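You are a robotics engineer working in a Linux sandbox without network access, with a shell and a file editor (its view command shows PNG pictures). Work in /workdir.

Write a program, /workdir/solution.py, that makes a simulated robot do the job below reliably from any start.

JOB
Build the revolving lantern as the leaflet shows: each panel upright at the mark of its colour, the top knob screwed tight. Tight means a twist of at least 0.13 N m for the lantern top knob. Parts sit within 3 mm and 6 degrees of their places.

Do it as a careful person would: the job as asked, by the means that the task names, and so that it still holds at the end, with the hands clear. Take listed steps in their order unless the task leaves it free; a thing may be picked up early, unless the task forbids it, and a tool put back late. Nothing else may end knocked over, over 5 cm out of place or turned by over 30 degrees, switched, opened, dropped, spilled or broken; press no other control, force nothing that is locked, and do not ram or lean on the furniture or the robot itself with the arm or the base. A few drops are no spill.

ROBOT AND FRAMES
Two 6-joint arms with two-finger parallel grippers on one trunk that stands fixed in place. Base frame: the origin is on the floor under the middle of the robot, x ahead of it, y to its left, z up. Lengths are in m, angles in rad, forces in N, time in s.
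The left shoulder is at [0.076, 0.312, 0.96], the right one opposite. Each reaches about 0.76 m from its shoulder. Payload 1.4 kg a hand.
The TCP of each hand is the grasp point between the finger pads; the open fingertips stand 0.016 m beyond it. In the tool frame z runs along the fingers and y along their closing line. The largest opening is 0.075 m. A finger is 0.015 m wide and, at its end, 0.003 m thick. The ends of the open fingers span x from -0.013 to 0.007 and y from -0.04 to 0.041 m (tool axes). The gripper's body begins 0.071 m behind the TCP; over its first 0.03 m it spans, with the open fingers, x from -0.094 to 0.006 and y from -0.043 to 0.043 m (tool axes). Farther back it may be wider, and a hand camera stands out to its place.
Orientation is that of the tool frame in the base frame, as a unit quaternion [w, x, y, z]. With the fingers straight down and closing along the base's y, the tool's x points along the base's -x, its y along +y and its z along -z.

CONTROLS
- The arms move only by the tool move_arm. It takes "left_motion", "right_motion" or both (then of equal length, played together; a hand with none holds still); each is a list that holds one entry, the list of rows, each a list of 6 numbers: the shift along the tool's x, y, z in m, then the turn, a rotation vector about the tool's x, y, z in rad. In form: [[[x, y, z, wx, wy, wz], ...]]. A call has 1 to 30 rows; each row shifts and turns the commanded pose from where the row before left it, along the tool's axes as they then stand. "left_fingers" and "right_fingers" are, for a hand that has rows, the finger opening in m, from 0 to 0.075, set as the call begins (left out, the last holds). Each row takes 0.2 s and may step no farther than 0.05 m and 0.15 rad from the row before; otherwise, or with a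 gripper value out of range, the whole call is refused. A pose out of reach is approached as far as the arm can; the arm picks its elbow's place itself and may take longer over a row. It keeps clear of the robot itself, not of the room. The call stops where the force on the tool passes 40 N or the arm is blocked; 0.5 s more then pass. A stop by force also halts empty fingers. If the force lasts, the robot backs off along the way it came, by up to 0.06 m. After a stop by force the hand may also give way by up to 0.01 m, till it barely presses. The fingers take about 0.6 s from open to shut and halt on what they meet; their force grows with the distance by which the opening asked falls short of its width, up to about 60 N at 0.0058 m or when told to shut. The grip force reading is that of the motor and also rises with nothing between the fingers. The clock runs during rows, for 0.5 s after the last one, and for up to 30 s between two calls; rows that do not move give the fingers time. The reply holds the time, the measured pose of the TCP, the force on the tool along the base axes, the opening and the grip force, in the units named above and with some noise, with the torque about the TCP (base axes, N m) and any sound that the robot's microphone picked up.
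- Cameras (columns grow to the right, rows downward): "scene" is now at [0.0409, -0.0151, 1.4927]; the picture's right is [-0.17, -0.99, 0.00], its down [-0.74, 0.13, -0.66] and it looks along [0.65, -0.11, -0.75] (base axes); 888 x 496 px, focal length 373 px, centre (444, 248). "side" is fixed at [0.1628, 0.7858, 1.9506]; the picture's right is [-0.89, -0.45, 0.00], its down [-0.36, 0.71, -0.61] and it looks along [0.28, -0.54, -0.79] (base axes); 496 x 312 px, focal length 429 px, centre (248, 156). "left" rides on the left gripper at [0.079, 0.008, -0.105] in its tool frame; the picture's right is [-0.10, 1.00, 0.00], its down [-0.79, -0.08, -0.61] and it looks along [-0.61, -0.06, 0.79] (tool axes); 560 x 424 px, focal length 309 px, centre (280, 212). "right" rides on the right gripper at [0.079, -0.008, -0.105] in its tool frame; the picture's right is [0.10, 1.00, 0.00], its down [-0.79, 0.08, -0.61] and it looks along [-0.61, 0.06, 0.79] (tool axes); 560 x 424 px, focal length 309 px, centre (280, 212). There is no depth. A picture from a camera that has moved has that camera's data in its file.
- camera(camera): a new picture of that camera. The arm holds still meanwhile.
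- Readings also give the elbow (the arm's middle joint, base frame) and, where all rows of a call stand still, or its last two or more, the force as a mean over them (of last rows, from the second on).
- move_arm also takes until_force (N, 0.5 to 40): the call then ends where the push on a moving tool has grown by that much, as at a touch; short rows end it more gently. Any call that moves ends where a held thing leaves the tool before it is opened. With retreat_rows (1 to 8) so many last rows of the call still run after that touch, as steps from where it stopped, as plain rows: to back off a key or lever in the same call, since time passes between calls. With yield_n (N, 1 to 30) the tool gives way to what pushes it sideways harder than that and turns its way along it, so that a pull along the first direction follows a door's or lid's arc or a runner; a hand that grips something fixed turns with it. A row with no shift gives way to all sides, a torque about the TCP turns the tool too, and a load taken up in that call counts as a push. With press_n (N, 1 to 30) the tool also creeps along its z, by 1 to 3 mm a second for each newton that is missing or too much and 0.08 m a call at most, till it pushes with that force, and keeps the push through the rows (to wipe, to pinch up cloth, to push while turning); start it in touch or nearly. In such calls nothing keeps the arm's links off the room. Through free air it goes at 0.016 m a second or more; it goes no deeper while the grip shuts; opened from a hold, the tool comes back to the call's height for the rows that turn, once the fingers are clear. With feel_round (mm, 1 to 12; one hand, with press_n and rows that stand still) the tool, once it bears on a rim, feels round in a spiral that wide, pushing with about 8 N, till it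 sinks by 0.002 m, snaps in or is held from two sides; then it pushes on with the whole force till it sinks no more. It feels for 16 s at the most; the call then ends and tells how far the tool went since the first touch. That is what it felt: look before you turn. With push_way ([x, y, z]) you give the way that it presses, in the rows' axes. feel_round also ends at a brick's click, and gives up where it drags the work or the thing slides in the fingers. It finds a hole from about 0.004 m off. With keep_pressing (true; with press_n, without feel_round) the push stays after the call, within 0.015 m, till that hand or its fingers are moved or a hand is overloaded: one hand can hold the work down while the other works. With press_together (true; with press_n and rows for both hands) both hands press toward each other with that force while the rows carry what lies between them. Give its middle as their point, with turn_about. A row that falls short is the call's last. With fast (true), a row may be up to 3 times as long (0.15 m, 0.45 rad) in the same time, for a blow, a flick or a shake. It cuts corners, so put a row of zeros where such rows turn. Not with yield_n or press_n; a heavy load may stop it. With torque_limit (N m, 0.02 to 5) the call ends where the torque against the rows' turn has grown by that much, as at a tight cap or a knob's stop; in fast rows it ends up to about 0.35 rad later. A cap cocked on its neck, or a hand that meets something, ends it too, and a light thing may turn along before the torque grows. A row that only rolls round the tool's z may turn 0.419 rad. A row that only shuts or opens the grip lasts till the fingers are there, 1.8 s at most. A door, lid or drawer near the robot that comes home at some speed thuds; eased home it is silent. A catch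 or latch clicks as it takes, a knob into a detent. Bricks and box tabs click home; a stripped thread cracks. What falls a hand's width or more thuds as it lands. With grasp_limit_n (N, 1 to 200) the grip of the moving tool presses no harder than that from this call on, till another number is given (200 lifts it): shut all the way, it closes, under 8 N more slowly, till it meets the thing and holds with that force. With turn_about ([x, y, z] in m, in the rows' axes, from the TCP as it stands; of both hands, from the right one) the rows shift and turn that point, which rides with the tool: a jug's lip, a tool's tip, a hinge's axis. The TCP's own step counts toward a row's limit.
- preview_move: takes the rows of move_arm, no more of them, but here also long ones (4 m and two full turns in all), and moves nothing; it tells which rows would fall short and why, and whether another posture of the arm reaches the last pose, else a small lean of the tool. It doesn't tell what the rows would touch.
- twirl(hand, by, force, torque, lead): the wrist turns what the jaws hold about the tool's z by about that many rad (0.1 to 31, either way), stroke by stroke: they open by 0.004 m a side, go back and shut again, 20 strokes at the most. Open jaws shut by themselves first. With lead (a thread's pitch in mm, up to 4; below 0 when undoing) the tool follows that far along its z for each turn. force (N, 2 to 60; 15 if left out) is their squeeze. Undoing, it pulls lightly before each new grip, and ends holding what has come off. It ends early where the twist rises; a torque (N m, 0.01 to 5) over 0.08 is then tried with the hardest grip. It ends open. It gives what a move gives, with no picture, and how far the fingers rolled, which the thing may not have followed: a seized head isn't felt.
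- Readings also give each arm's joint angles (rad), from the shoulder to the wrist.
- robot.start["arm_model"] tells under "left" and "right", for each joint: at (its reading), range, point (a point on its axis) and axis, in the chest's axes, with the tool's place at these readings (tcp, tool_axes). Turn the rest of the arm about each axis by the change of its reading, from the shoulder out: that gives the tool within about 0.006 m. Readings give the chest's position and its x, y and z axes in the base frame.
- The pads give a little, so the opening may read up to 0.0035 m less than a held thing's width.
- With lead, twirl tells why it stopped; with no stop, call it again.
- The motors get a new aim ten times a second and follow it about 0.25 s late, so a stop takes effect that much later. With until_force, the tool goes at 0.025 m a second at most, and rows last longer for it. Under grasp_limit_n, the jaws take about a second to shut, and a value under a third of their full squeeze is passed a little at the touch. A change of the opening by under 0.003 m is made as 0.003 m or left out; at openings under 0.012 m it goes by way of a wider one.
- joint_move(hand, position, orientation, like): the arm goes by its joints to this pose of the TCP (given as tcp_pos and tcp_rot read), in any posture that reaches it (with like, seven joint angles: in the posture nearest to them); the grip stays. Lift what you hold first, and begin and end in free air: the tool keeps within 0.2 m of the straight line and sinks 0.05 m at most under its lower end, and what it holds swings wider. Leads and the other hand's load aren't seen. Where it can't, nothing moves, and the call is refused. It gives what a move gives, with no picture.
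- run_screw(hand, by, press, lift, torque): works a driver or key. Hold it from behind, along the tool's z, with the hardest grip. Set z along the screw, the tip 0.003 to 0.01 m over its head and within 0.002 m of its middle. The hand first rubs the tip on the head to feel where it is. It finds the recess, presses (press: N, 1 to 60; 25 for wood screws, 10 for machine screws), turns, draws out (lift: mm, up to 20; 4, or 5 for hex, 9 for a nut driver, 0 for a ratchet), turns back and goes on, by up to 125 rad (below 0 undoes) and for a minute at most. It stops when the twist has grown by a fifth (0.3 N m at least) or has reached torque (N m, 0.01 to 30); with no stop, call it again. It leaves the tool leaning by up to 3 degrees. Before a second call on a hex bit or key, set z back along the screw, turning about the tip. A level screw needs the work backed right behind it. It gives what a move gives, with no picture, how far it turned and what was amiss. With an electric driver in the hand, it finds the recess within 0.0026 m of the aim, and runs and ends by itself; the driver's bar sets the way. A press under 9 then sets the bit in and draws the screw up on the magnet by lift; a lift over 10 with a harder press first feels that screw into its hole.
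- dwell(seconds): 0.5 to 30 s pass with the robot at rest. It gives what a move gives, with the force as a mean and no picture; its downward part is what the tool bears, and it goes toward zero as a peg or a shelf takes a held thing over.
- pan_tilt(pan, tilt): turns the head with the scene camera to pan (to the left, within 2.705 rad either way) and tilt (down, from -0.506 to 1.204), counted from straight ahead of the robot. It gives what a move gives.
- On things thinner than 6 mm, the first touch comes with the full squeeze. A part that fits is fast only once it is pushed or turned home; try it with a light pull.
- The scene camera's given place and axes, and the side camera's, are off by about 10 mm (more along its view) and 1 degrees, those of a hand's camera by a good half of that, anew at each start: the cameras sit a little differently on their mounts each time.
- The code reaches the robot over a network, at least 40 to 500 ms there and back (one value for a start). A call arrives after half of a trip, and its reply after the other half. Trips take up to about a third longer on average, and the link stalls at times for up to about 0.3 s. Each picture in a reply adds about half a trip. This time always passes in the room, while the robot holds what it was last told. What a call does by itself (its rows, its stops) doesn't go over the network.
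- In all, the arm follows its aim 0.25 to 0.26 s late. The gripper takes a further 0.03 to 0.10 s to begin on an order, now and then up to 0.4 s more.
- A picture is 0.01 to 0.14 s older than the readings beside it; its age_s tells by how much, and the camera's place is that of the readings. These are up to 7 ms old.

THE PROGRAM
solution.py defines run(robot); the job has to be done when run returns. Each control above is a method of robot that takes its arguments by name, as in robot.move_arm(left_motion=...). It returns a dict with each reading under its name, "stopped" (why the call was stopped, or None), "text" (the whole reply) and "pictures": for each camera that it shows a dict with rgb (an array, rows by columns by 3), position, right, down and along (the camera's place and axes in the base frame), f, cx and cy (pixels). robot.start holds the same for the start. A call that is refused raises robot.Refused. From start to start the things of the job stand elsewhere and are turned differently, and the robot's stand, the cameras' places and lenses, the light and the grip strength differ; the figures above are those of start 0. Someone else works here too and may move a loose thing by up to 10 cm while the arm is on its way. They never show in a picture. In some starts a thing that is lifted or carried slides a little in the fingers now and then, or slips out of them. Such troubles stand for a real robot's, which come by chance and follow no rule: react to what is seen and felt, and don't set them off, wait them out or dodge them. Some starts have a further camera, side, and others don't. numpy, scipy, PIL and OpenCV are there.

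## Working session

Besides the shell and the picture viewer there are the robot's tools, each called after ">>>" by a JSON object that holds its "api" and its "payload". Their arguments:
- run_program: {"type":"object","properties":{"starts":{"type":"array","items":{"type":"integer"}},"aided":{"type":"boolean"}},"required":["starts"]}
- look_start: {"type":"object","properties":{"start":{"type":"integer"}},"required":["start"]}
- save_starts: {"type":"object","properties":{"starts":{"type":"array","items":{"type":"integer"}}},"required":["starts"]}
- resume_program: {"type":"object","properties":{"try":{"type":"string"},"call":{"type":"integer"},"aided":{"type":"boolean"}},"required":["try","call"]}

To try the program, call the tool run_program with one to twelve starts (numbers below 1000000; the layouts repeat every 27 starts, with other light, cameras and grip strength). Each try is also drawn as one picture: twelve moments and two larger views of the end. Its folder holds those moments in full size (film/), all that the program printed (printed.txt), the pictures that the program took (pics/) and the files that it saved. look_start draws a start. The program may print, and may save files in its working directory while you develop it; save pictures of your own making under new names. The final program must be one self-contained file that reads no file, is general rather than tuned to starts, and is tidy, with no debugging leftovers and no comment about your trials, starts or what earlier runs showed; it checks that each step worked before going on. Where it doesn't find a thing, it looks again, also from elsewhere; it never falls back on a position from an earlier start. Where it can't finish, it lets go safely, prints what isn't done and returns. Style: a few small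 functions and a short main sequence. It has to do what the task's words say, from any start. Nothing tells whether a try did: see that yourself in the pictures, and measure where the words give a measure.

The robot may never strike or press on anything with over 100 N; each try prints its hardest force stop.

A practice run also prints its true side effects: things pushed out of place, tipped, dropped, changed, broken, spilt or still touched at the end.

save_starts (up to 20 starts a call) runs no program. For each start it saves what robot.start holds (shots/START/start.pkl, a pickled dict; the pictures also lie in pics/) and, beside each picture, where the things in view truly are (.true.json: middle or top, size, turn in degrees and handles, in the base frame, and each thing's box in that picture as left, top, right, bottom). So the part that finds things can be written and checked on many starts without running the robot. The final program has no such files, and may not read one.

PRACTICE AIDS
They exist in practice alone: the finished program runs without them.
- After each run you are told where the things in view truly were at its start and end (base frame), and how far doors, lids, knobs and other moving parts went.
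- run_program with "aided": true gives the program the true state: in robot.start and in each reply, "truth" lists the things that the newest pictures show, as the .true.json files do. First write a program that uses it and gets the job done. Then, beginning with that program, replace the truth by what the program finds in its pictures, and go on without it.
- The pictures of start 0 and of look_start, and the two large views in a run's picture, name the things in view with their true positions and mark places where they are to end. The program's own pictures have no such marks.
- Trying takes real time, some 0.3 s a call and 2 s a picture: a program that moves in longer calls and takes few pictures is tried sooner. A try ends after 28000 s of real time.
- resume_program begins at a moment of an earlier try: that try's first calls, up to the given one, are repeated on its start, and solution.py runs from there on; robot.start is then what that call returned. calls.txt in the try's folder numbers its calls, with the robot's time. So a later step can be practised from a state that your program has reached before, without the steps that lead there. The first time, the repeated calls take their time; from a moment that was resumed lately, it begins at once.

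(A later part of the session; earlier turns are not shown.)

```bash
cd /workdir; cat src/p4_vision.py src/p5_arm.py
```

```text
# ---------------------------------------------------------------- seeing

# Per material: mean and spread of log red/green, log blue/green and log brightness, against the table's.
TINTS = {
    "table": ([0.01, 0.0, -0.1], [0.05, 0.035, 0.3]),
    "red": ([0.92, -0.08, -0.35], [0.19, 0.05, 0.35]),
    "wood": ([0.43, -0.38, -0.35], [0.05, 0.07, 0.45]),
    "block": ([0.51, -0.19, -0.4], [0.05, 0.05, 0.3]),
    "brass": ([0.35, -0.54, -0.45], [0.12, 0.09, 0.35]),
    "white": ([0.28, -0.07, 0.2], [0.06, 0.06, 0.25]),
    "yellow": ([0.44, -0.72, -0.05], [0.06, 0.11, 0.3]),
    "green": ([-0.2, -0.31, -0.5], [0.14, 0.07, 0.35]),
    "blue": ([-0.12, 0.34, -0.4], [0.12, 0.1, 0.35]),
    "grey": ([0.25, -0.02, -0.85], [0.06, 0.045, 0.3]),
    "other": ([0.4, -0.1, -0.3], [0.6, 0.5, 1.2]),
}
GOLDEN = [M["wood"], M["brass"], M["yellow"]]


def likeness(tint):
    """Per material, how much each pixel looks like it."""
    looks = []
    for mean, spread in TINTS.values():
        d2 = (((tint - np.float32(mean)) / np.float32(spread)) ** 2).sum(-1)
        looks.append((1 + d2 / 8) ** -5.5 / np.prod(spread))
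    looks = np.array(looks, np.float32)
    looks /= looks.sum(0)
    wood, brass, yellow = looks[GOLDEN]
    looks[GOLDEN] = wood + 0.7 * brass, brass + 0.7 * (wood + yellow), yellow + 0.7 * brass
    return looks


def sample(image, pixels):
    """The image's values at these places; the middle of its first pixel is (0.5, 0.5)."""
    xy = (pixels.reshape(len(pixels), -1, 2) - 0.5).astype(np.float32)
    values = cv2.remap(image, xy, None, cv2.INTER_LINEAR, borderMode=cv2.BORDER_REPLICATE)
    return values.reshape(pixels.shape[:-1] + image.shape[2:])


def camera_pose(picture):
    axes = np.array([picture["right"], picture["down"], picture["along"]]).T
    return frame(Rotation.from_matrix(axes).as_matrix(), picture["position"])


class View:
    """A picture, the place of its camera and how much each pixel looks like each material."""

    def __init__(self, picture, pose, earlier_tint=None):
        self.image, self.pose = picture["rgb"].astype(np.float32), pose
        self.f, self.centre = picture["f"], np.array([picture["cx"], picture["cy"]])
        self.size = np.array(self.image.shape[1::-1])
        logs = np.log(cv2.GaussianBlur(self.image, (0, 0), 0.6) + 10)
        tint = np.dstack([logs[..., 0] - logs[..., 1], logs[..., 2] - logs[..., 1], logs.mean(2)])
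        self.table_tint = self.find_table_tint(tint, earlier_tint)
        self.looks = likeness(tint - self.table_tint)

    def find_table_tint(self, tint, earlier):
        pixels = np.mgrid[4:self.size[0]:8, 4:self.size[1]:8].reshape(2, -1).T
        spots = self.on_level(pixels, TABLE)
        values = tint[pixels[:, 1], pixels[:, 0]][(np.abs(spots[:, :2] - [0.55, 0]) < [0.3, 0.55]).all(1)]
        teal = values[(values[:, 0] < -0.08) & (np.abs(values[:, 1]) < 0.22) & (values[:, 2] > 4)]
        if len(teal) < 100 and earlier is not None:
            return earlier
        return np.median(teal, axis=0) if len(teal) else np.array([-0.26, 0, 4.95])

    @property
    def eye(self):
        return self.pose[:3, 3]

    def project(self, points):
        local = (points - self.eye) @ self.pose[:3, :3]
        return local[..., :2] / np.maximum(local[..., 2:], 0.01) * self.f + self.centre

    def rays(self, pixels):
        return unit(np.c_[(pixels - self.centre) / self.f, np.ones(len(pixels))]) @ self.pose[:3, :3].T

    def on_level(self, pixels, height):
        rays = self.rays(pixels)
        return self.eye + rays * ((height - self.eye[2]) / np.minimum(rays[:, 2:], -1e-3))

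    def inside(self, pixels, border=3):
        return ((pixels > border) & (pixels < self.size - border)).all(-1)

    def unexplained(self, bodies):
        """The looks, with what these bodies account for made to look like the table."""
        looks = self.looks.copy()
        for body in bodies:
            for material, points in body.shape.solids:
                points = apply(body.pose, points)
                if ((points - self.eye) @ self.pose[:3, 2]).min() > 0.02:
                    outline = cv2.convexHull(self.project(points).round().astype(np.int32))
                    for m in {M[material], *GOLDEN, M["white" if body.name in MARKS else material]}:
                        cv2.fillConvexPoly(looks[m], outline, 0)
                        cv2.polylines(looks[m], [outline], True, 0, 3)
        looks[M["table"]] = np.minimum(looks[M["table"]] + (self.looks - looks).sum(0), 1)
        return looks

    def read(self, looks, points, materials):
        """How much the places of these points look like their materials; nothing outside the picture."""
        pixels = self.project(points)
        x, y = np.moveaxis(np.clip(pixels, 0, self.size - 1).astype(int), -1, 0)
        return looks[materials, y, x] * self.inside(pixels, 0)

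    def stencil(self, bodies, others=(), across=16):
        """A grid of points over the bodies as they would show: points, materials, which are on them and which beside."""
        pixels = np.clip(self.project(np.vstack([apply(b.pose, b.shape.corners) for b in bodies])),
                         -self.size, 2 * self.size)
        low, high = pixels.min(0), pixels.max(0)
        step = max(np.sqrt(np.prod(high - low)) / across, 1)
        grid = np.mgrid[low[0] - 1.5 * step:high[0] + 2 * step:step, low[1] - 1.5 * step:high[1] + 2 * step:step]
        rays = self.rays(grid.reshape(2, -1).T)
        depth, material, owner = cast([*bodies, *others], self.eye, rays)
        on = (owner >= 0) & (owner < len(bodies))
        beside = cv2.dilate(on.reshape(grid.shape[1:]).astype(np.uint8), np.ones((3, 3))).ravel().astype(bool) & ~on
        depth[beside] = np.median(depth[on]) if on.any() else 1
        keep = on | beside
        return self.eye + rays[keep] * depth[keep, None], material[keep], on[keep], beside[keep]

    def agreement(self, bodies, others, materials=MATERIALS[:-1]):
        """How much the picture looks like the bodies where it should show these materials, and at how many points."""
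        points, material, on, _ = self.stencil(bodies, others, across=60)
        use = on & np.isin(material, [M[name] for name in materials]) & self.inside(self.project(points))
        return self.read(self.looks, points[use], material[use]).sum() / max(use.sum(), 1), use.sum()


class Outline:
    """The points of the bodies' edges that a view should show, and the materials on their two sides."""

    def __init__(self, view, bodies, others, creases=False):
        rows = []
        for number, body in enumerate(bodies):
            shape, T = body.shape, body.pose
            facing = np.einsum("nsk,nk->ns", shape.sides, apply(inverse(T), view.eye) - shape.points) > 0
            use = (facing[:, 0] != facing[:, 1]) | facing.all(1) & shape.sharp & creases
            ways = shape.tangents[use] * shape.length[use, None]
            rows.append(np.c_[apply(T, shape.points[use]), ways @ T[:3, :3].T, np.full(use.sum(), number)])
        rows = np.vstack(rows)
        rows = rows[view.inside(view.project(rows[:, :3])) & ((rows[:, :3] - view.eye) @ view.pose[:3, 2] > 0.02)]
        points, pixels = rows[:, :3], view.project(rows[:, :3])
        along = view.project(points + rows[:, 3:6]) - pixels
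        normals = unit(along)[:, ::-1] * [1, -1]
        rays = view.rays(np.vstack([pixels, pixels - 1.2 * normals, pixels + 1.2 * normals]))
        depth, material, owner = (a.reshape(3, -1) for a in cast(bodies + others, view.eye, rays))
        distance = norm(points - view.eye)
        own = (owner[1:] >= 0) & (owner[1:] < len(bodies))
        clear = (depth[0] > distance - 1 * MM) & (own | (depth[1:] > distance - 1 * MM)).all(0)
        keep = clear & own.any(0) & (creases | (material[1] != material[2]))
        self.view, self.points, self.pixels, self.normals = view, points[keep], pixels[keep], normals[keep]
        self.bodies, self.number = bodies, rows[keep, 6].astype(int)
        self.material, self.own = material[1:, keep], own[:, keep] & (material[1:, keep] != M["other"])
        self.weight = np.minimum(norm(along[keep]) / 4, 1) * np.where(self.material[0] == self.material[1], 0.3, 1)

    def measure(self, reach):
        """Score each place across each edge point: is an edge there, with the right materials beside it?"""
        steps = np.arange(-reach - 2, reach + 2.1, 0.5)
        lines = self.pixels[:, None] + self.normals[:, None] * steps[:, None]
        tangents = self.normals[:, None, ::-1] * [1, -1]
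        colours = sum(sample(self.view.image, lines + t * tangents) for t in (-1.2, 0, 1.2)) / 3
        change = norm(colours[:, 5:-3] - colours[:, 3:-5])
        step = np.zeros(change.shape)
        for side in (0, 1):
            for material in np.unique(self.material[side, self.own[side]]):
                rows = self.own[side] & (self.material[side] == material)
                look = sample(self.view.looks[material], lines[rows])
                near = np.maximum(*((look[:, :-8], look[:, 2:-6]), (look[:, 8:], look[:, 6:-2]))[side])
                far = (look[:, 8:], look[:, :-8])[side]
                behind = self.material[1 - side, rows, None]
                contrast = np.where(behind == material, far, 1 - np.where(behind == M["other"], 0.6, 0.85) * far)
                step[rows] += near * contrast / self.own[:, rows].sum(0)[:, None]
        peak = np.pad((change[:, 1:-1] >= change[:, :-2]) & (change[:, 1:-1] > change[:, 2:]), ((0, 0), (1, 1)))
        before, after = np.roll(change, 1, 1), np.roll(change, -1, 1)
        self.offsets = steps[4:-4] + peak * 0.25 * (after - before) / (2 * change - before - after + 1e-6)
        self.scores = peak * step * change / (change + 12)

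    def motion(self, play):
        """How far each point moves across its edge, in pixels, as the play's things shift and turn."""
        local = apply(inverse(self.view.pose), self.points)
        slope = np.c_[self.normals, -(self.normals * local[:, :2]).sum(1) / local[:, 2]] * self.view.f / local[:, 2:]
        slope = slope @ self.view.pose[:3, :3].T @ play.pivot[:3, :3]
        moved = np.array([(body in play.bodies()) - (self.view in play.things) for body in self.bodies])
        return np.c_[slope, np.cross(apply(inverse(play.pivot), self.points), slope)] * moved[self.number, None]


class Play(namedtuple("Play", "things pivot spread")):
    """How far some bodies or views may be off together, along and about the pivot frame's axes (mm, degrees)."""

    def bodies(self):
        return [body for thing in self.things if isinstance(thing, Body) for body in thing.family()]


class Match(namedtuple("Match", "found shown information")):
    """Per body, how much of its edges a fit has found and how much should show; and how well the plays are known."""

    def share(self, *bodies):
        return sum(self.found[body] for body in bodies) / (self.count(*bodies) + 1)

    def count(self, *bodies):
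        return sum(self.shown[body] for body in bodies)


def fit(views, plays, world, reaches=(12, 5, 2.5, 2), fixed=()):
    """Move things within their plays till their edges, and those of the fixed bodies, lie on the views' edges."""
    bodies = list(dict.fromkeys([*fixed, *(body for play in plays for body in play.bodies())]))
    others = [body for body in world if body not in bodies]
    prior = np.diag(np.ravel([play.spread * np.repeat([MM, DEG], 3) for play in plays]) ** -2)
    so_far, found, shown, information = np.zeros(len(prior)), [0] * len(bodies), [0] * len(bodies), 0 * prior
    for reach in reaches:
        outlines = [o for o in (Outline(v, bodies, others, creases=reach <= 2) for v in views) if len(o.points)]
        if not outlines:
            break
        for outline in outlines:
            outline.measure(reach)
        J = np.vstack([np.hstack([outline.motion(play) for play in plays]) for outline in outlines])
        offsets, scores, weight, number = (np.concatenate([getattr(outline, name) for outline in outlines])
                                           for name in ("offsets", "scores", "weight", "number"))
        d = np.zeros(len(prior))
        for width in np.geomspace(reach * 0.6, max(reach * 0.12, 0.5), 8):
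            vote = scores ** 2 * np.exp(-0.5 * ((offsets - (J @ d)[:, None]) / width) ** 2)
            w = weight * vote.sum(1) / (vote.sum(1) + 0.05) / max(width, 0.7) ** 2
            aim = (vote * offsets).sum(1) / (vote.sum(1) + 1e-9)
            information = J.T @ (J * w[:, None])
            d = np.linalg.solve(information + prior, J.T @ (w * aim) - prior @ so_far)
        hit = ((scores > 0.15) & (np.abs(offsets - (J @ d)[:, None]) < 1)).any(1)
        found, shown = np.bincount(number, weight * hit, len(bodies)), np.bincount(number, weight, len(bodies))
        so_far += d
        for play, step in zip(plays, d.reshape(-1, 6)):
            for thing in play.things:
                thing.pose = play.pivot @ nudge(step) @ inverse(play.pivot) @ thing.pose
    return Match(dict(zip(bodies, found)), dict(zip(bodies, shown)), information)


def on_table(body, spread=(15, 15, 1.5, 0.5, 0.5, 15)):
    return Play([body], frame(p=body.middle), spread)


def resting(shape, R, spot, level=TABLE):
    """The pose of a shape that lies so turned on a level, with its middle over the spot."""
    return frame(R, np.r_[spot[:2] - (R @ shape.middle)[:2], level - (shape.corners @ R[2]).min()])


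def likely_poses(view, body, looks, turns, low, high):
    """Where on the table, between two corners, the picture looks like the body: scores and poses, best first."""
    size = np.sort(np.ptp(body.shape.corners, axis=0))[1]
    main, found = body.shape.material[0], []
    step = np.clip(size / 10, 2.5 * MM, 10 * MM)
    spots = np.mgrid[low[0]:high[0]:step, low[1]:high[1]:step].reshape(2, -1).T
    spots = np.c_[spots, np.full(len(spots), TABLE + min(size / 2, 12 * MM))]
    blur = max(view.f * size / norm(spots.mean(0) - view.eye) / 6, 0.5)
    seen = cv2.GaussianBlur(looks[list(set(body.shape.material) - {M["other"]})].sum(0), (0, 0), blur)
    spots = spots[view.read(seen[None], spots, 0) > 0.15]
    tiles = np.round(spots[:, :2] / (0.2 * (view.eye[2] - TABLE)))
    for tile in np.unique(tiles, axis=0):
        near = spots[(tiles == tile).all(1)] * [1, 1, 0]
        for R in turns:
            body.pose = resting(body.shape, R, near.mean(0))
            points, material, on, beside = view.stencil(body.family())
            solid = on & (material != M["other"])
            points = points + (near - near.mean(0))[:, None]
            within, around = (mask / max(mask.sum(), 1) for mask in (solid, beside))
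            scores = view.read(looks, points, np.where(solid, material, main)) @ (within - 0.5 * around)
            scores *= 0.3 + 0.7 * view.read(looks, points, M["table"]) @ around
            found.append((scores.max(), resting(body.shape, R, near[scores.argmax()])))
    return sorted(found, key=lambda item: -item[0])


def search(view, body, world, turns, low, high):
    """Put the body where the view shows it best, and tell how well it fits there, from 0 to 1."""
    before, tried, best = body.pose, [], (0, body.pose)
    looks = view.unexplained([other for other in world if other not in body.family()])
    for score, pose in likely_poses(view, body, looks, turns, low, high):
        if score < 0.1 or len(tried) == 4:
            break
        if all(norm(pose[:3, 3] - other[:3, 3]) > 0.015 or norm(gap(pose, other)[3:]) > 20 * DEG for other in tried):
            tried.append(pose)
            body.pose = pose
            share = fit([view], [on_table(body)], world).share(*body.family())
            best = max(best, (np.sqrt(share * score), body.pose), key=lambda item: item[0])
    body.pose = best[1] if best[0] else before
    return best[0]


# ---------------------------------------------------------------- an arm

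# Joints: swing, shoulder, elbow, wrist pitch, wrist swing, roll.
LOWEST = np.array([-2.2, -1.2, 0.42, -1.535, -1.535, -2.059])
HIGHEST = np.array([2.2, 2.05, 2.7, 1.535, 1.535, 2.059])
MOST_TRIM = np.repeat([0.015, 0.03], 3)
TALK = 0
FOREARM, CRANK = np.hypot(0.245, 0.06), np.arctan2(0.06, 0.245)


def chain(root, q):
    """The frames of the upper arm, the forearm, the wrist and the tool at these joint angles."""
    swing, shoulder, elbow, pitch, side, roll = np.moveaxis(q, -1, 0)
    upper = frame(rz(swing), root) @ frame(ry(shoulder), (0.02, 0, 0))
    fore = upper @ frame(ry(elbow - CRANK), (0, 0, 0.264))
    wrist = fore @ frame(ry(pitch + CRANK), (0, 0, FOREARM))
    return upper, fore, wrist, wrist @ frame(rx(-side) @ rz(roll), (0, 0, 0.074)) @ frame(p=(0.044, 0, 0.1663))


def joints(root, T):
    """The joint angles for these poses of the tool. Out of reach, the elbow is straight."""
    centre = apply(T, np.array([-0.044, 0, -0.1663])) - root
    swing = heading(centre)
    R = rz(-swing) @ T[..., :3, :3]
    pitch = np.arctan2(R[..., 0, 2], R[..., 2, 2]) % (2 * np.pi)
    out, high = norm(centre[..., :2]) - 0.02 - 0.074 * np.sin(pitch), centre[..., 2] - 0.074 * np.cos(pitch)
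    bend = np.arccos(np.clip((out ** 2 + high ** 2 - 0.264 ** 2 - FOREARM ** 2) / (2 * 0.264 * FOREARM), -1, 1))
    shoulder = np.arctan2(out, high) - np.arctan2(FOREARM * np.sin(bend), 0.264 + FOREARM * np.cos(bend))
    return np.stack([swing, shoulder, bend + CRANK, pitch - shoulder - bend - CRANK,
                     np.arcsin(np.clip(R[..., 1, 2], -1, 1)), np.arctan2(R[..., 1, 0], R[..., 1, 1])], -1)


def rows_through(start, poses, step):
    """The rows that lead the commanded pose from start through the poses in straight lines."""
    rows = []
    for pose in poses:
        d = gap(start, pose)
        count = int(max(norm(d[:3]) / step, norm(d[3:]) / min(4 * step, 0.14))) + 1
        rows += [[*map(float, turn(-d[3:] * i / count) @ d[:3] / count), *map(float, d[3:] / count)]
                 for i in range(count)]
        start = pose
    return rows


class Arm:
    """One arm. Its poses are true ones: the readings are put right by the joints' offsets."""

    def __init__(self, robot, name):
        self.robot, self.name, self.root = robot, name, np.array([0.06, 0.3 * SIDE[name], 0.96])
        self.offsets, self.trim = np.zeros(6), np.zeros(6)
        self.parking = np.array([SIDE[name], -0.15, 1.75, 1.42, 0, 0])
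        self.hand = Body("hand", palm_shape(SIDE[name]))
        self.fingers = [Body("finger", FINGERS[side], parent=self.hand) for side in (1, -1)]
        self.knuckles = [Body("knuckle", KNUCKLE, parent=self.hand) for _ in (1, -1)]
        self.links = [Body("link", shape) for shape in LINKS]
        self.held, self.held_width = None, 0
        self.note(robot.start)
        self.aim = self.reading
        self.mount = inverse(self.reading) @ camera_pose(robot.start["pictures"][name])

    @property
    def pose(self):
        return self.hand.pose

    def bodies(self):
        return self.hand.family() + self.links

    def note(self, reply):
        """Take in the readings of a reply."""
        swing, shoulder, _, elbow, pitch, side, roll = reply[f"{self.name}_joint angles"]
        s = SIDE[self.name]
        T = chain(self.root, np.array([-s * swing, shoulder, elbow, pitch, s * (side - np.pi / 2), -s * roll]))[-1]
        self.width = reply[f"{self.name}_gripper_width"]
        self.stand_at(frame(T[:3, :3], reply[f"{self.name}_tcp_pos"]))

    def stand_at(self, reading):
        self.reading, self.q = reading, joints(self.root, reading) + self.offsets
        for body, T in zip(self.links + [self.hand], chain(self.root, self.q)):
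            body.pose = T
        self.spread_fingers(self.width)

    def spread_fingers(self, width):
        for finger, knuckle, side in zip(self.fingers, self.knuckles, (1, -1)):
            finger.local = frame(p=(0, side * width / 2, 0))
            knuckle.local = frame(p=(0, side * (width / 2 + 0.012), 0))

    def leeway(self, T):
        """How far the joints are from their limits at these poses; below zero is out of reach."""
        q = joints(self.root, T) - self.offsets
        return np.minimum(q - LOWEST, HIGHEST - q).min(-1)

    def clearance(self, q, obstacles, limit, slack=0.0, loaded=True):
        """How near the arm, with its load or without, comes to the obstacles, the table and the trunk, per row of angles.

        The fingers count as so much farther off as slack tells.
        """
        frames, nearest = chain(self.root, q), np.full(len(q), limit)
        riders = self.hand.family() if loaded else [self.hand, *self.fingers, *self.knuckles]
        riders = [(body, frames[-1] @ inverse(self.pose) @ body.pose) for body in riders]
        for body, T in riders + list(zip(self.links[1:], frames[1:])):
            corners, shape, bonus = apply(T, body.shape.corners), body.shape, slack * (body in self.fingers)
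            trunk = np.maximum(corners[..., 0] - 0.14, corners[..., 2] - 0.9)
            nearest = np.minimum(nearest, np.minimum(corners[..., 2] - TABLE, trunk).min(1) + bonus)
            reach = norm(shape.corners - shape.middle).max() + limit
            near = np.isfinite(obstacles.query(apply(T, shape.middle), distance_upper_bound=reach)[0]) & (nearest > 0)
            if near.any():
                distance = obstacles.query(apply(T[near], shape.skin), distance_upper_bound=limit)[0].min(1)
                nearest[near] = np.minimum(nearest[near], distance + bonus)
        return nearest

    def skin_at(self, T):
        """Points on the arm and what it holds, if the tool were at this pose."""
        now = self.reading
        self.stand_at(chain(self.root, joints(self.root, T) - self.offsets)[-1])
        points = skin(self.bodies())
        self.stand_at(now)
        return points

    def between(self, a, b, step):
        """Joint angles from a to b, so close that no part of the hand goes much over step from one to the next."""
        ends = chain(self.root, np.array([a, b]))[-1]
        d = gap(*ends)
        return np.linspace(a, b, int(max(norm(d[:3]), 0.2 * norm(d[3:]), 0.15 * np.abs(b - a).max()) / step) + 2)

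    def route(self, goal, obstacles, margin):
        """A short chain of joint angles from here to the goal pose that keeps clear of the obstacles, or None."""
        ends, random = np.array([self.q, joints(self.root, goal)]), np.random.default_rng(0)
        room = self.clearance(ends, obstacles, margin)
        spread = random.uniform(0.05, 0.5, (300, 1)) * [0.6, 1, 1, 1, 0.5, 0.7]
        nodes = ends[0] + random.uniform(-0.3, 1.3, (300, 1)).clip(0, 1) * (ends[1] - ends[0])
        nodes += spread * (random.normal(size=(300, 6)) - [0, 0.8, 0, 0, 0, 0])
        nodes = nodes[(np.minimum(nodes - LOWEST, HIGHEST - nodes) > 0.07).all(1)]

        def free(a, b):
            q = self.between(a, b, 0.012)
            places = chain(self.root, np.vstack([ends, q]))[-1][:, :3, 3]
            allowed = (0.8 * room + 0.15 * norm(places[2:, None] - places[:2])).min(1)
            return (self.clearance(q, obstacles, margin) >= np.minimum(allowed, margin * 0.99)).all()

        if free(*ends):
            return list(ends)
        nodes = np.vstack([ends, nodes[self.clearance(nodes, obstacles, margin) >= margin][:90]])
        cost, checked = norm((nodes[:, None] - nodes) * [4, 4, 3, 2, 2, 1]) + 0.3, set()
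        for _ in range(400):
            length, before = dijkstra(cost, indices=1, return_predecessors=True)
            if not np.isfinite(length[0]):
                break
            path = [0]
            while path[-1] != 1:
                path.append(before[path[-1]])
            for i, j in zip(path, path[1:]):
                if (i, j) not in checked and not free(nodes[i], nodes[j]):
                    cost[i, j] = cost[j, i] = 0
                    break
                checked.add((i, j))
            else:
                return list(nodes[path])
        return None

    def follow(self, poses, step=0.03, fingers=None, rest=0, **options):
        """Lead the tool through the poses. Raises Trouble if it is stopped or loses what it holds."""
        aims = chain(self.root, joints(self.root, np.array(poses)) - self.offsets)[-1]
        aims = frame(turn(self.trim[3:]) @ aims[:, :3, :3], aims[:, :3, 3] + self.trim[:3])
        rows = rows_through(self.aim, aims, step) + [[0.0] * 6] * rest
        if fingers is not None:
            options[f"{self.name}_fingers"] = float(np.clip(fingers, 0, 0.075))
        for first in range(0, len(rows), 30):
            reply = self.robot.move_arm(**{f"{self.name}_motion": [rows[first:first + 30]]}, **options)
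            self.note(reply)
            lost = self.held and self.width < self.held_width - 2 * MM
            if lost or reply["stopped"] or "short" in reply["text"]:
                print(reply["text"].split("head pan")[-1])
                self.aim, self.trim = self.reading, np.zeros(6)
                if lost:
                    raise Trouble(f"the {self.give().name} has slipped out of the fingers")
                raise Trouble(f"the {self.name} arm stopped: {reply['stopped'] or 'out of reach'}")
        self.aim = aims[-1]

    def pass_through(self, route, **options):
        """Follow a chain of joint angles."""
        q = np.vstack([self.between(a, b, 0.04)[1:] for a, b in zip(route, route[1:])])
        self.trim = np.zeros(6)
        self.follow(chain(self.root, q)[-1], 0.045, **options)

    def line(self, T, step=0.015, **options):
        """Go to the pose in a straight line."""
        self.follow([T], step, **options)

    def settle(self, T, within=1 * MM, way=-UP, tries=4):
        """Ease up to the pose along this way, and again, making up for what the soft joints lag, till it is near."""
        for n in range(tries):
            self.follow([shifted(T, -0.009 * way), T], 0.004)
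            lever = self.held.pose[:3, 3] - self.pose[:3, 3] if self.held else np.zeros(3)
            miss = np.r_[T[:3, 3] - self.pose[:3, 3], self.pose[:3, :3] @ gap(self.pose, T)[3:]]
            tip = miss[:3] + np.cross(miss[3:], lever)
            near = norm(tip * [1, 1, 0.6]) < within
            self.trim = np.clip(self.trim + miss * (0.3 if near else 0.9 / (1 + 0.5 * n)), -MOST_TRIM, MOST_TRIM)
            print("    settle", (tip * 1e3).round(1)) if TALK else 0
            if near:
                return

    def set_fingers(self, width, force=200):
        reply = self.robot.move_arm(**{f"{self.name}_motion": [[[0.0] * 6]],
                                       f"{self.name}_fingers": float(np.clip(width, 0, 0.075))}, grasp_limit_n=force)
        self.note(reply)



    def take(self, part):
        part.attach(self.hand)
        self.held, self.held_width = part, self.width

    def give(self, parent=None):
        """Note that what was held is held no more."""
        part, self.held = self.held, None
        if part:
            part.attach(parent)
        return part
```

```bash
cd /workdir; cat src/p6_cell.py
```

```text
# ---------------------------------------------------------------- the workplace

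STANDING, LYING = np.eye(3)[None], rz(degrees(0, 360, 30)) @ ry(-np.pi / 2)
TURNS = {"base": rz(degrees(0, 90, 10)), "stand": rz(degrees(0, 180, 10)), "rack": rz(degrees(0, 180, 10)),
         "leaflet": rz(degrees(-20, 21, 10)), "roof": rz(degrees(0, 90, 10)), "drum": STANDING, "light": STANDING,
         "knob": np.vstack([LYING, STANDING])}
HOLDERS = ("base", "stand", "rack")
TABLE_TOP = np.array([[0.2, -0.62], [0.98, 0.62]])
WIDE = (40, 20, 10, 5, 2.5, 2)
LOOSE = {"post": (0.2, 0.2, 0.2, 0.7, 0.7, 0.7), "panel": (0.5, 0.5, 0.2, 2, 0.2, 0.5)}


def kind(part):
    return "panel" if part.name in MARKS else part.name.split()[0]


def rattle(block):
    """The plays of the parts that stand loosely in a block."""
    return [Play([part], part.pose, LOOSE[kind(part)]) for part in block.children if block.name != "base"]


def unhidden(eyes, points, hiders):
    """Per eye, which share of the points it sees past the hiders."""
    return np.array([(cast(hiders, eye, unit(points - eye))[0] > norm(points - eye)).mean() for eye in eyes])


class Cell:
    """The robot and what it knows of the things on the table."""

    def __init__(self, robot):
        self.robot, self.arms = robot, [Arm(robot, name) for name in SIDE]
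        self.things, self.tints, self.head_error = {}, {}, np.eye(4)
        self.random, self.table_edge = np.random.default_rng(0), TABLE_TOP[0, 0]

    def world(self):
        return list(dict.fromkeys([*self.things.values(), *(body for arm in self.arms for body in arm.bodies())]))

    def loose(self):
        """The things that rest on the table itself."""
        return [body for body in self.things.values() if not body.parent and body.name != "leaflet"]

    def apart_from(self, body):
        return [other for other in self.things.values() if other not in body.family()]

    def obstacles(self, arm, *more):
        """All that the arm has to keep clear of."""
        own = arm.bodies()
        return cKDTree(np.vstack([skin([body for body in self.world() if body not in own]), *more]))

    def view(self, arm=None):
        """A new picture from the arm's camera, or from the head's."""
        name = arm.name if arm else "scene"
        picture = self.robot.camera(camera=name)["pictures"][name]
        pose = arm.pose @ arm.mount if arm else self.head_error @ camera_pose(picture)
        view = View(picture, pose, self.tints.get(name))
        self.tints[name] = view.table_tint
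        return view

    def travel(self, arm, goal, margin=0.015, **options):
        route = arm.route(goal, self.obstacles(arm), margin)
        if route is None:
            raise Trouble(f"the {arm.name} arm finds no free way")
        arm.pass_through(route, **options)

    def make_room(self, arm=None):
        """Park the arms, but for this one."""
        for other in self.arms:
            if other is not arm and np.abs(other.q - other.parking).max() > 0.15:
                self.travel(other, chain(other.root, other.parking)[-1], 0.025)

    def debug(self, view, label):
        pass

    def vantages(self, arm, point, near, far, margin, *more):
        """Poses of the tool, clear of things, from which its camera sees the point."""
        uniform, count = self.random.uniform, 4000
        ways = unit(self.random.normal(size=(count, 3)) * [1, 1, 0] + UP * uniform(0.3, 2, (count, 1)))
        R = rz(heading(ways)) @ ry(np.pi + np.arccos(ways[:, 2])) @ rz(uniform(-np.pi, np.pi, count)) @ ry(0.39)
        T = frame(R, point + ways * uniform(near, far, (count, 1)) - R @ arm.mount[:3, 3])
        T = T[(arm.leeway(T) > 0.1) & (norm(T[:, :2, 3] - arm.root[:2]) > 0.2) & (T[:, 0, 3] > 0.18)][:150]
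        return T[arm.clearance(joints(arm.root, T), self.obstacles(arm, *more), margin) >= margin] if len(T) else T

    def refit(self, view, body, spread=(15, 15, 1.5, 0.5, 0.5, 15), reaches=WIDE[1:]):
        """Fit a thing on the table to the view. The match, or None if it is not about where it was."""
        before = [(part, part.local) for part in body.family()]
        match = fit([view], [on_table(body, spread)], self.world(), reaches)
        if rattle(body):
            match = fit([view], [on_table(body, (3, 3, 1.5, 0.5, 0.5, 3)), *rattle(body)], self.world(), (12, 6, 3, 2))
        self.share = match.share(*body.family())
        if match.share(*body.family()) > 0.5 and match.count(*body.family()) > 12:
            return match
        for part, local in before:
            part.local = local
        return None

    def search(self, view, body, reach):
        """Put a thing where the view shows it best, within this reach of where it was. True if it fits there."""
        before = body.pose
        turns = np.vstack([TURNS.get(body.name, LYING), LYING[:12 * (body.name in ("light", "drum"))]])
        if body.name in HOLDERS:
            turns = rz(heading(before[:3, 0]) + degrees(-40, 41, 10))
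        corners = np.clip(body.middle[:2] + [[-reach], [reach]], *TABLE_TOP)
        if search(view, body, self.world(), turns, *corners) < 0.3:
            body.pose = before
        return body.pose is not before


# ---------------------------------------------------------------- finding things

def tell_panels(cell, view, rack):
    scores = []
    for panel in rack.children:
        others = [body for body in cell.world() + rack.family() if body is not panel]
        scores.append({colour: view.agreement([Body(colour, SHAPES[colour], panel.pose)], others, [colour])[0]
                       for colour in MARKS})
    order = max(itertools.permutations(MARKS), key=lambda order: sum(s[c] for s, c in zip(scores, order)))
    for panel, colour in zip(rack.children, order):
        panel.name, panel.shape = colour, SHAPES[colour]


def tell_marks(cell, view, base):
    """Turn the base's model by quarters till its marks have the colours that the picture shows."""
    others = [body for body in cell.world() if body is not base]
    base.pose = max(base.pose @ frame(rz(degrees(0, 360, 90))), key=lambda T: view.agreement(
        [Body("base", base.shape, T)], others, ["yellow", "green", "blue"])[0])


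def discover(cell, view):
    """Find what is not yet known of the kit, anywhere on the table; a block is found with the parts in it."""
    for name in [name for name in TURNS if name not in cell.things]:
        body = Body(name, SHAPES[name])
        for k in range(4):
            if name == "stand":
                Body(f"post {k + 1}", SHAPES["post"], frame(p=((k - 1.5) * 48 * MM, 0, 10 * MM)), body)
            if name == "rack":
                Body("panel", SHAPES["other"], frame(p=(0, (k - 1.5) * 50 * MM, 6 * MM)), body)
        if search(view, body, cell.world() + body.children, TURNS[name], *TABLE_TOP) > 0.3:
            if name == "rack":
                tell_panels(cell, view, body)
            if name == "base":
                tell_marks(cell, view, body)
            cell.things.update({part.name: part for part in body.family()})


def find_table_edge(view):
    """How far ahead the table begins."""
    x, y = np.mgrid[0.1:0.5:0.002, -0.4:0.4:0.01]
    table = view.read(view.looks, np.dstack([x, y, 0 * x + TABLE]), M["table"]) > 0.5
    table = cv2.morphologyEx(table.astype(np.uint8), cv2.MORPH_OPEN, np.ones((7, 1)))
    return np.median(x[table.argmax(0), 0]) + 0.012


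def inspect(cell, body):
    """Look at a thing from close by with a free hand, and from other sides if need be. True if it is found."""
    arms = sorted((arm for arm in cell.arms if not arm.held), key=lambda arm: norm(arm.root - body.middle))
    for attempt, arm in enumerate([arms[0], arms[0], arms[-1]]):
        cell.make_room(arm)
        poses = cell.vantages(arm, body.middle, 0.22 + 0.04 * attempt, 0.36 + 0.06 * attempt, 0.04)
        if not len(poses):
            continue
        eyes = (poses @ arm.mount)[:, :3, 3]
        cost = np.abs(unit(eyes - body.middle)[:, 2] - 0.8) + norm(eyes - body.middle)
        cost += (-0.1 if attempt else 0.1) * norm(joints(arm.root, poses) - arm.q)
        cost -= 3 * unhidden(eyes, apply(body.pose, body.shape.corners[::3]), cell.apart_from(body))
        cell.travel(arm, poses[cost.argmin()], 0.03, fingers=0.075, rest=1)
        view, before = cell.view(arm), body.pose
        found = cell.search(view, body, 0.12) and cell.refit(view, body) or cell.refit(view, body)
        print(" inspect", body.name, arm.name, bool(found), round(cell.share, 2), show(gap(before, body.pose)))
        cell.debug(view, f"inspect {body.name}")
        if found:
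            return True
        body.pose = before
    return False


def find_again(cell, body):
    """Find a thing that may have moved: round where it was, else anywhere on the table."""
    if not inspect(cell, body):
        cell.make_room()
        if not (cell.search(cell.view(), body, 1.5) and inspect(cell, body)):
            raise Trouble(f"the {body.name} is nowhere to be seen")


def look_over(cell):
    """See from the head whether all is where it was, and have a close look at what is not."""
    cell.make_room()
    view, moved = cell.view(), []
    for body in cell.loose():
        before = body.pose
        match = fit([view], [on_table(body, (3, 3, 1, 0.3, 0.3, 2))], cell.world(), (5, 3, 2))
        shift, body.pose = norm(body.pose[:3, 3] - before[:3, 3]), before
        if match.count(*body.family()) > 4 and (match.share(*body.family()) < 0.3 or shift > 0.015):
            moved.append(body)
        print(f" [{body.name} {match.share(*body.family()):.2f}/{match.count(*body.family()):.0f} {shift * 1e3:.0f}]", end="")
    print()
    cell.debug(view, "look over")
    for body in moved:
        find_again(cell, body)


# ---------------------------------------------------------------- getting ready

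def solve_calibration(cell, shots, mounts):
    """The base's pose, and per arm the joints' offsets and the camera's shift, that make all pictures agree."""
    hands, angles, seen, weights = map(np.array, zip(*shots))
    roots, guess = np.array([arm.root for arm in cell.arms]), cell.things["base"].pose

    def unpack(x):
        base = frame(rz(heading(guess[:3, 0]) + x[-1]), [*guess[:2, 3] + x[-3:-1], TABLE])
        return base, *x[:-3].reshape(2, 2, 6)

    def misses(x):
        base, offsets, shifts = unpack(x)
        placed = np.array([mount for mount, _ in mounts]) @ nudge(shifts)
        cameras = chain(roots[hands], angles + offsets[hands])[-1] @ placed[hands]
        return np.concatenate([np.ravel(offsets / [0.01, 0.02, 0.02, 0.03, 0.02, 0.07]),
                               *(weight @ shift for (_, weight), shift in zip(mounts, shifts)),
                               np.einsum("nij,nj->ni", weights, gap(cameras @ seen, base)).ravel()])

    result = least_squares(misses, np.zeros(27), loss="soft_l1", f_scale=2, x_scale=0.01)
    return np.abs(result.fun).max(), *unpack(result.x)


def whitener(information, floor):
    """The matrix that turns a miss into standard deviations; floor (mm, degrees) is what a fit can't do better than."""
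    covariance = 0.25 * np.linalg.inv(information + np.eye(6)) + np.diag(np.repeat(np.multiply(floor, [MM, DEG]), 3) ** 2)
    return np.linalg.cholesky(np.linalg.inv(covariance)).T


def find_mount(arm, view):
    """Where the camera truly sits on the hand, by the fingers in its picture, and how well that is known."""
    play = Play([view], view.pose, (4, 4, 9, 0.4, 0.4, 0.4))
    match = fit([view], [play], arm.bodies(), (30, 15, 8, 4, 2.5), fixed=arm.fingers)
    prior = np.diag((play.spread * np.repeat([MM, DEG], 3)) ** -2)
    return inverse(arm.pose) @ view.pose, whitener(match.information + prior / 4, (0.3, 0.02))


def varied(arm, poses, count):
    """So many of the poses, as unlike each other as can be, in an order that keeps the way short."""
    q = joints(arm.root, poses) * [2, 2, 2, 1, 1, 0.6]
    chosen, tour = [np.argmin(norm(joints(arm.root, poses) - arm.q))], []
    while len(chosen) < count:
        chosen.append(np.argmax(norm(q[:, None] - q[chosen]).min(1)))
    while chosen:
        tour.append(chosen.pop(np.argmin(norm(q[chosen] - q[tour[-1]])) if tour else 0))
    return poses[tour]


def calibrate(cell):
    """Look at the base from several sides with each hand, to learn how the readings differ from the truth."""
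    base, shots = cell.things["base"], []
    mounts = [(arm.mount, np.eye(6) * 100) for arm in cell.arms]
    for k, arm in enumerate(cell.arms):
        cell.make_room(arm)
        for n, pose in enumerate(varied(arm, cell.vantages(arm, base.pose[:3, 3] + 0.04 * UP, 0.26, 0.44, 0.055), 5)):
            cell.travel(arm, pose, 0.045, fingers=0.075, rest=1)
            view, before = cell.view(arm), base.middle
            if n == 0:
                mounts[k] = find_mount(arm, view)
                arm.mount = mounts[k][0]
            match = cell.refit(view, base, (25, 25, 25, 4, 4, 5), WIDE)
            cell.debug(view, "calibrate")
            if not match or norm(base.middle - before) > 0.045:
                raise Trouble("the base is not to be seen where it was")
            to_middle = np.kron(np.eye(2), base.pose[:3, :3])
            to_middle[:3, 3:] = np.cross(base.pose[:3, :3].T, base.middle - base.pose[:3, 3]).T
            weight = whitener(to_middle.T @ match.information @ to_middle, (1, 0.15))
            shots.append((k, arm.q - arm.offsets, inverse(view.pose) @ base.pose, weight))
            worst, pose, offsets, shifts = solve_calibration(cell, shots, mounts)
            if worst > 7:
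                raise Trouble("the pictures of the base contradict each other")
            base.pose = pose
            for one, offset, shift, (mount, _) in zip(cell.arms, offsets, shifts, mounts):
                one.offsets, one.mount = offset, mount @ nudge(shift)
                one.stand_at(one.reading)
    print("calibration", worst.round(1), [(arm.offsets / DEG).round(1) for arm in cell.arms], base.pose[:3, 3], heading(base.pose[:3, 0]) / DEG)


def calibrate_head(cell, bodies):
    """Learn how the head's camera truly sits, by bodies whose places are known."""
    cell.make_room()
    view = cell.view()
    before = view.pose
    for _ in range(2):
        fit([view], [Play([view], view.pose, (10, 10, 15, 1, 1, 1))], cell.world(), WIDE[1:], fixed=bodies)
    cell.head_error = view.pose @ inverse(before) @ cell.head_error
    print("head", show(gap(before, view.pose)))
    return view


def raise_arms(cell):
    """Swing the arms up and aside, and turn the head to the table."""
    for arm in cell.arms:
        raised = np.minimum(arm.q + [0, -0.2, 0, 0.05, 0, 0], HIGHEST - 0.06)
        arm.pass_through([arm.q, raised, arm.parking])
    cell.robot.pan_tilt(pan=0, tilt=1.0)


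def survey(cell):
    """Find the kit, and calibrate the arms and the cameras by it."""
    cell.make_room()
    cell.things = {}
    discover(cell, cell.view())
    if "base" not in cell.things:
        raise Trouble("the base is nowhere to be seen")
    calibrate(cell)
    view = calibrate_head(cell, [cell.things["base"]])
    cell.things = {"base": cell.things["base"]}
    discover(cell, view)
    cell.debug(view, "survey")
    for body in cell.loose()[1:]:
        find_again(cell, body)
    missing = [name for name in TURNS if name not in cell.things]
    if missing:
        raise Trouble(f"not to be seen: {missing}")
    cell.table_edge = find_table_edge(calibrate_head(cell, [body for body in cell.things.values() if body.name != "leaflet"]))
```

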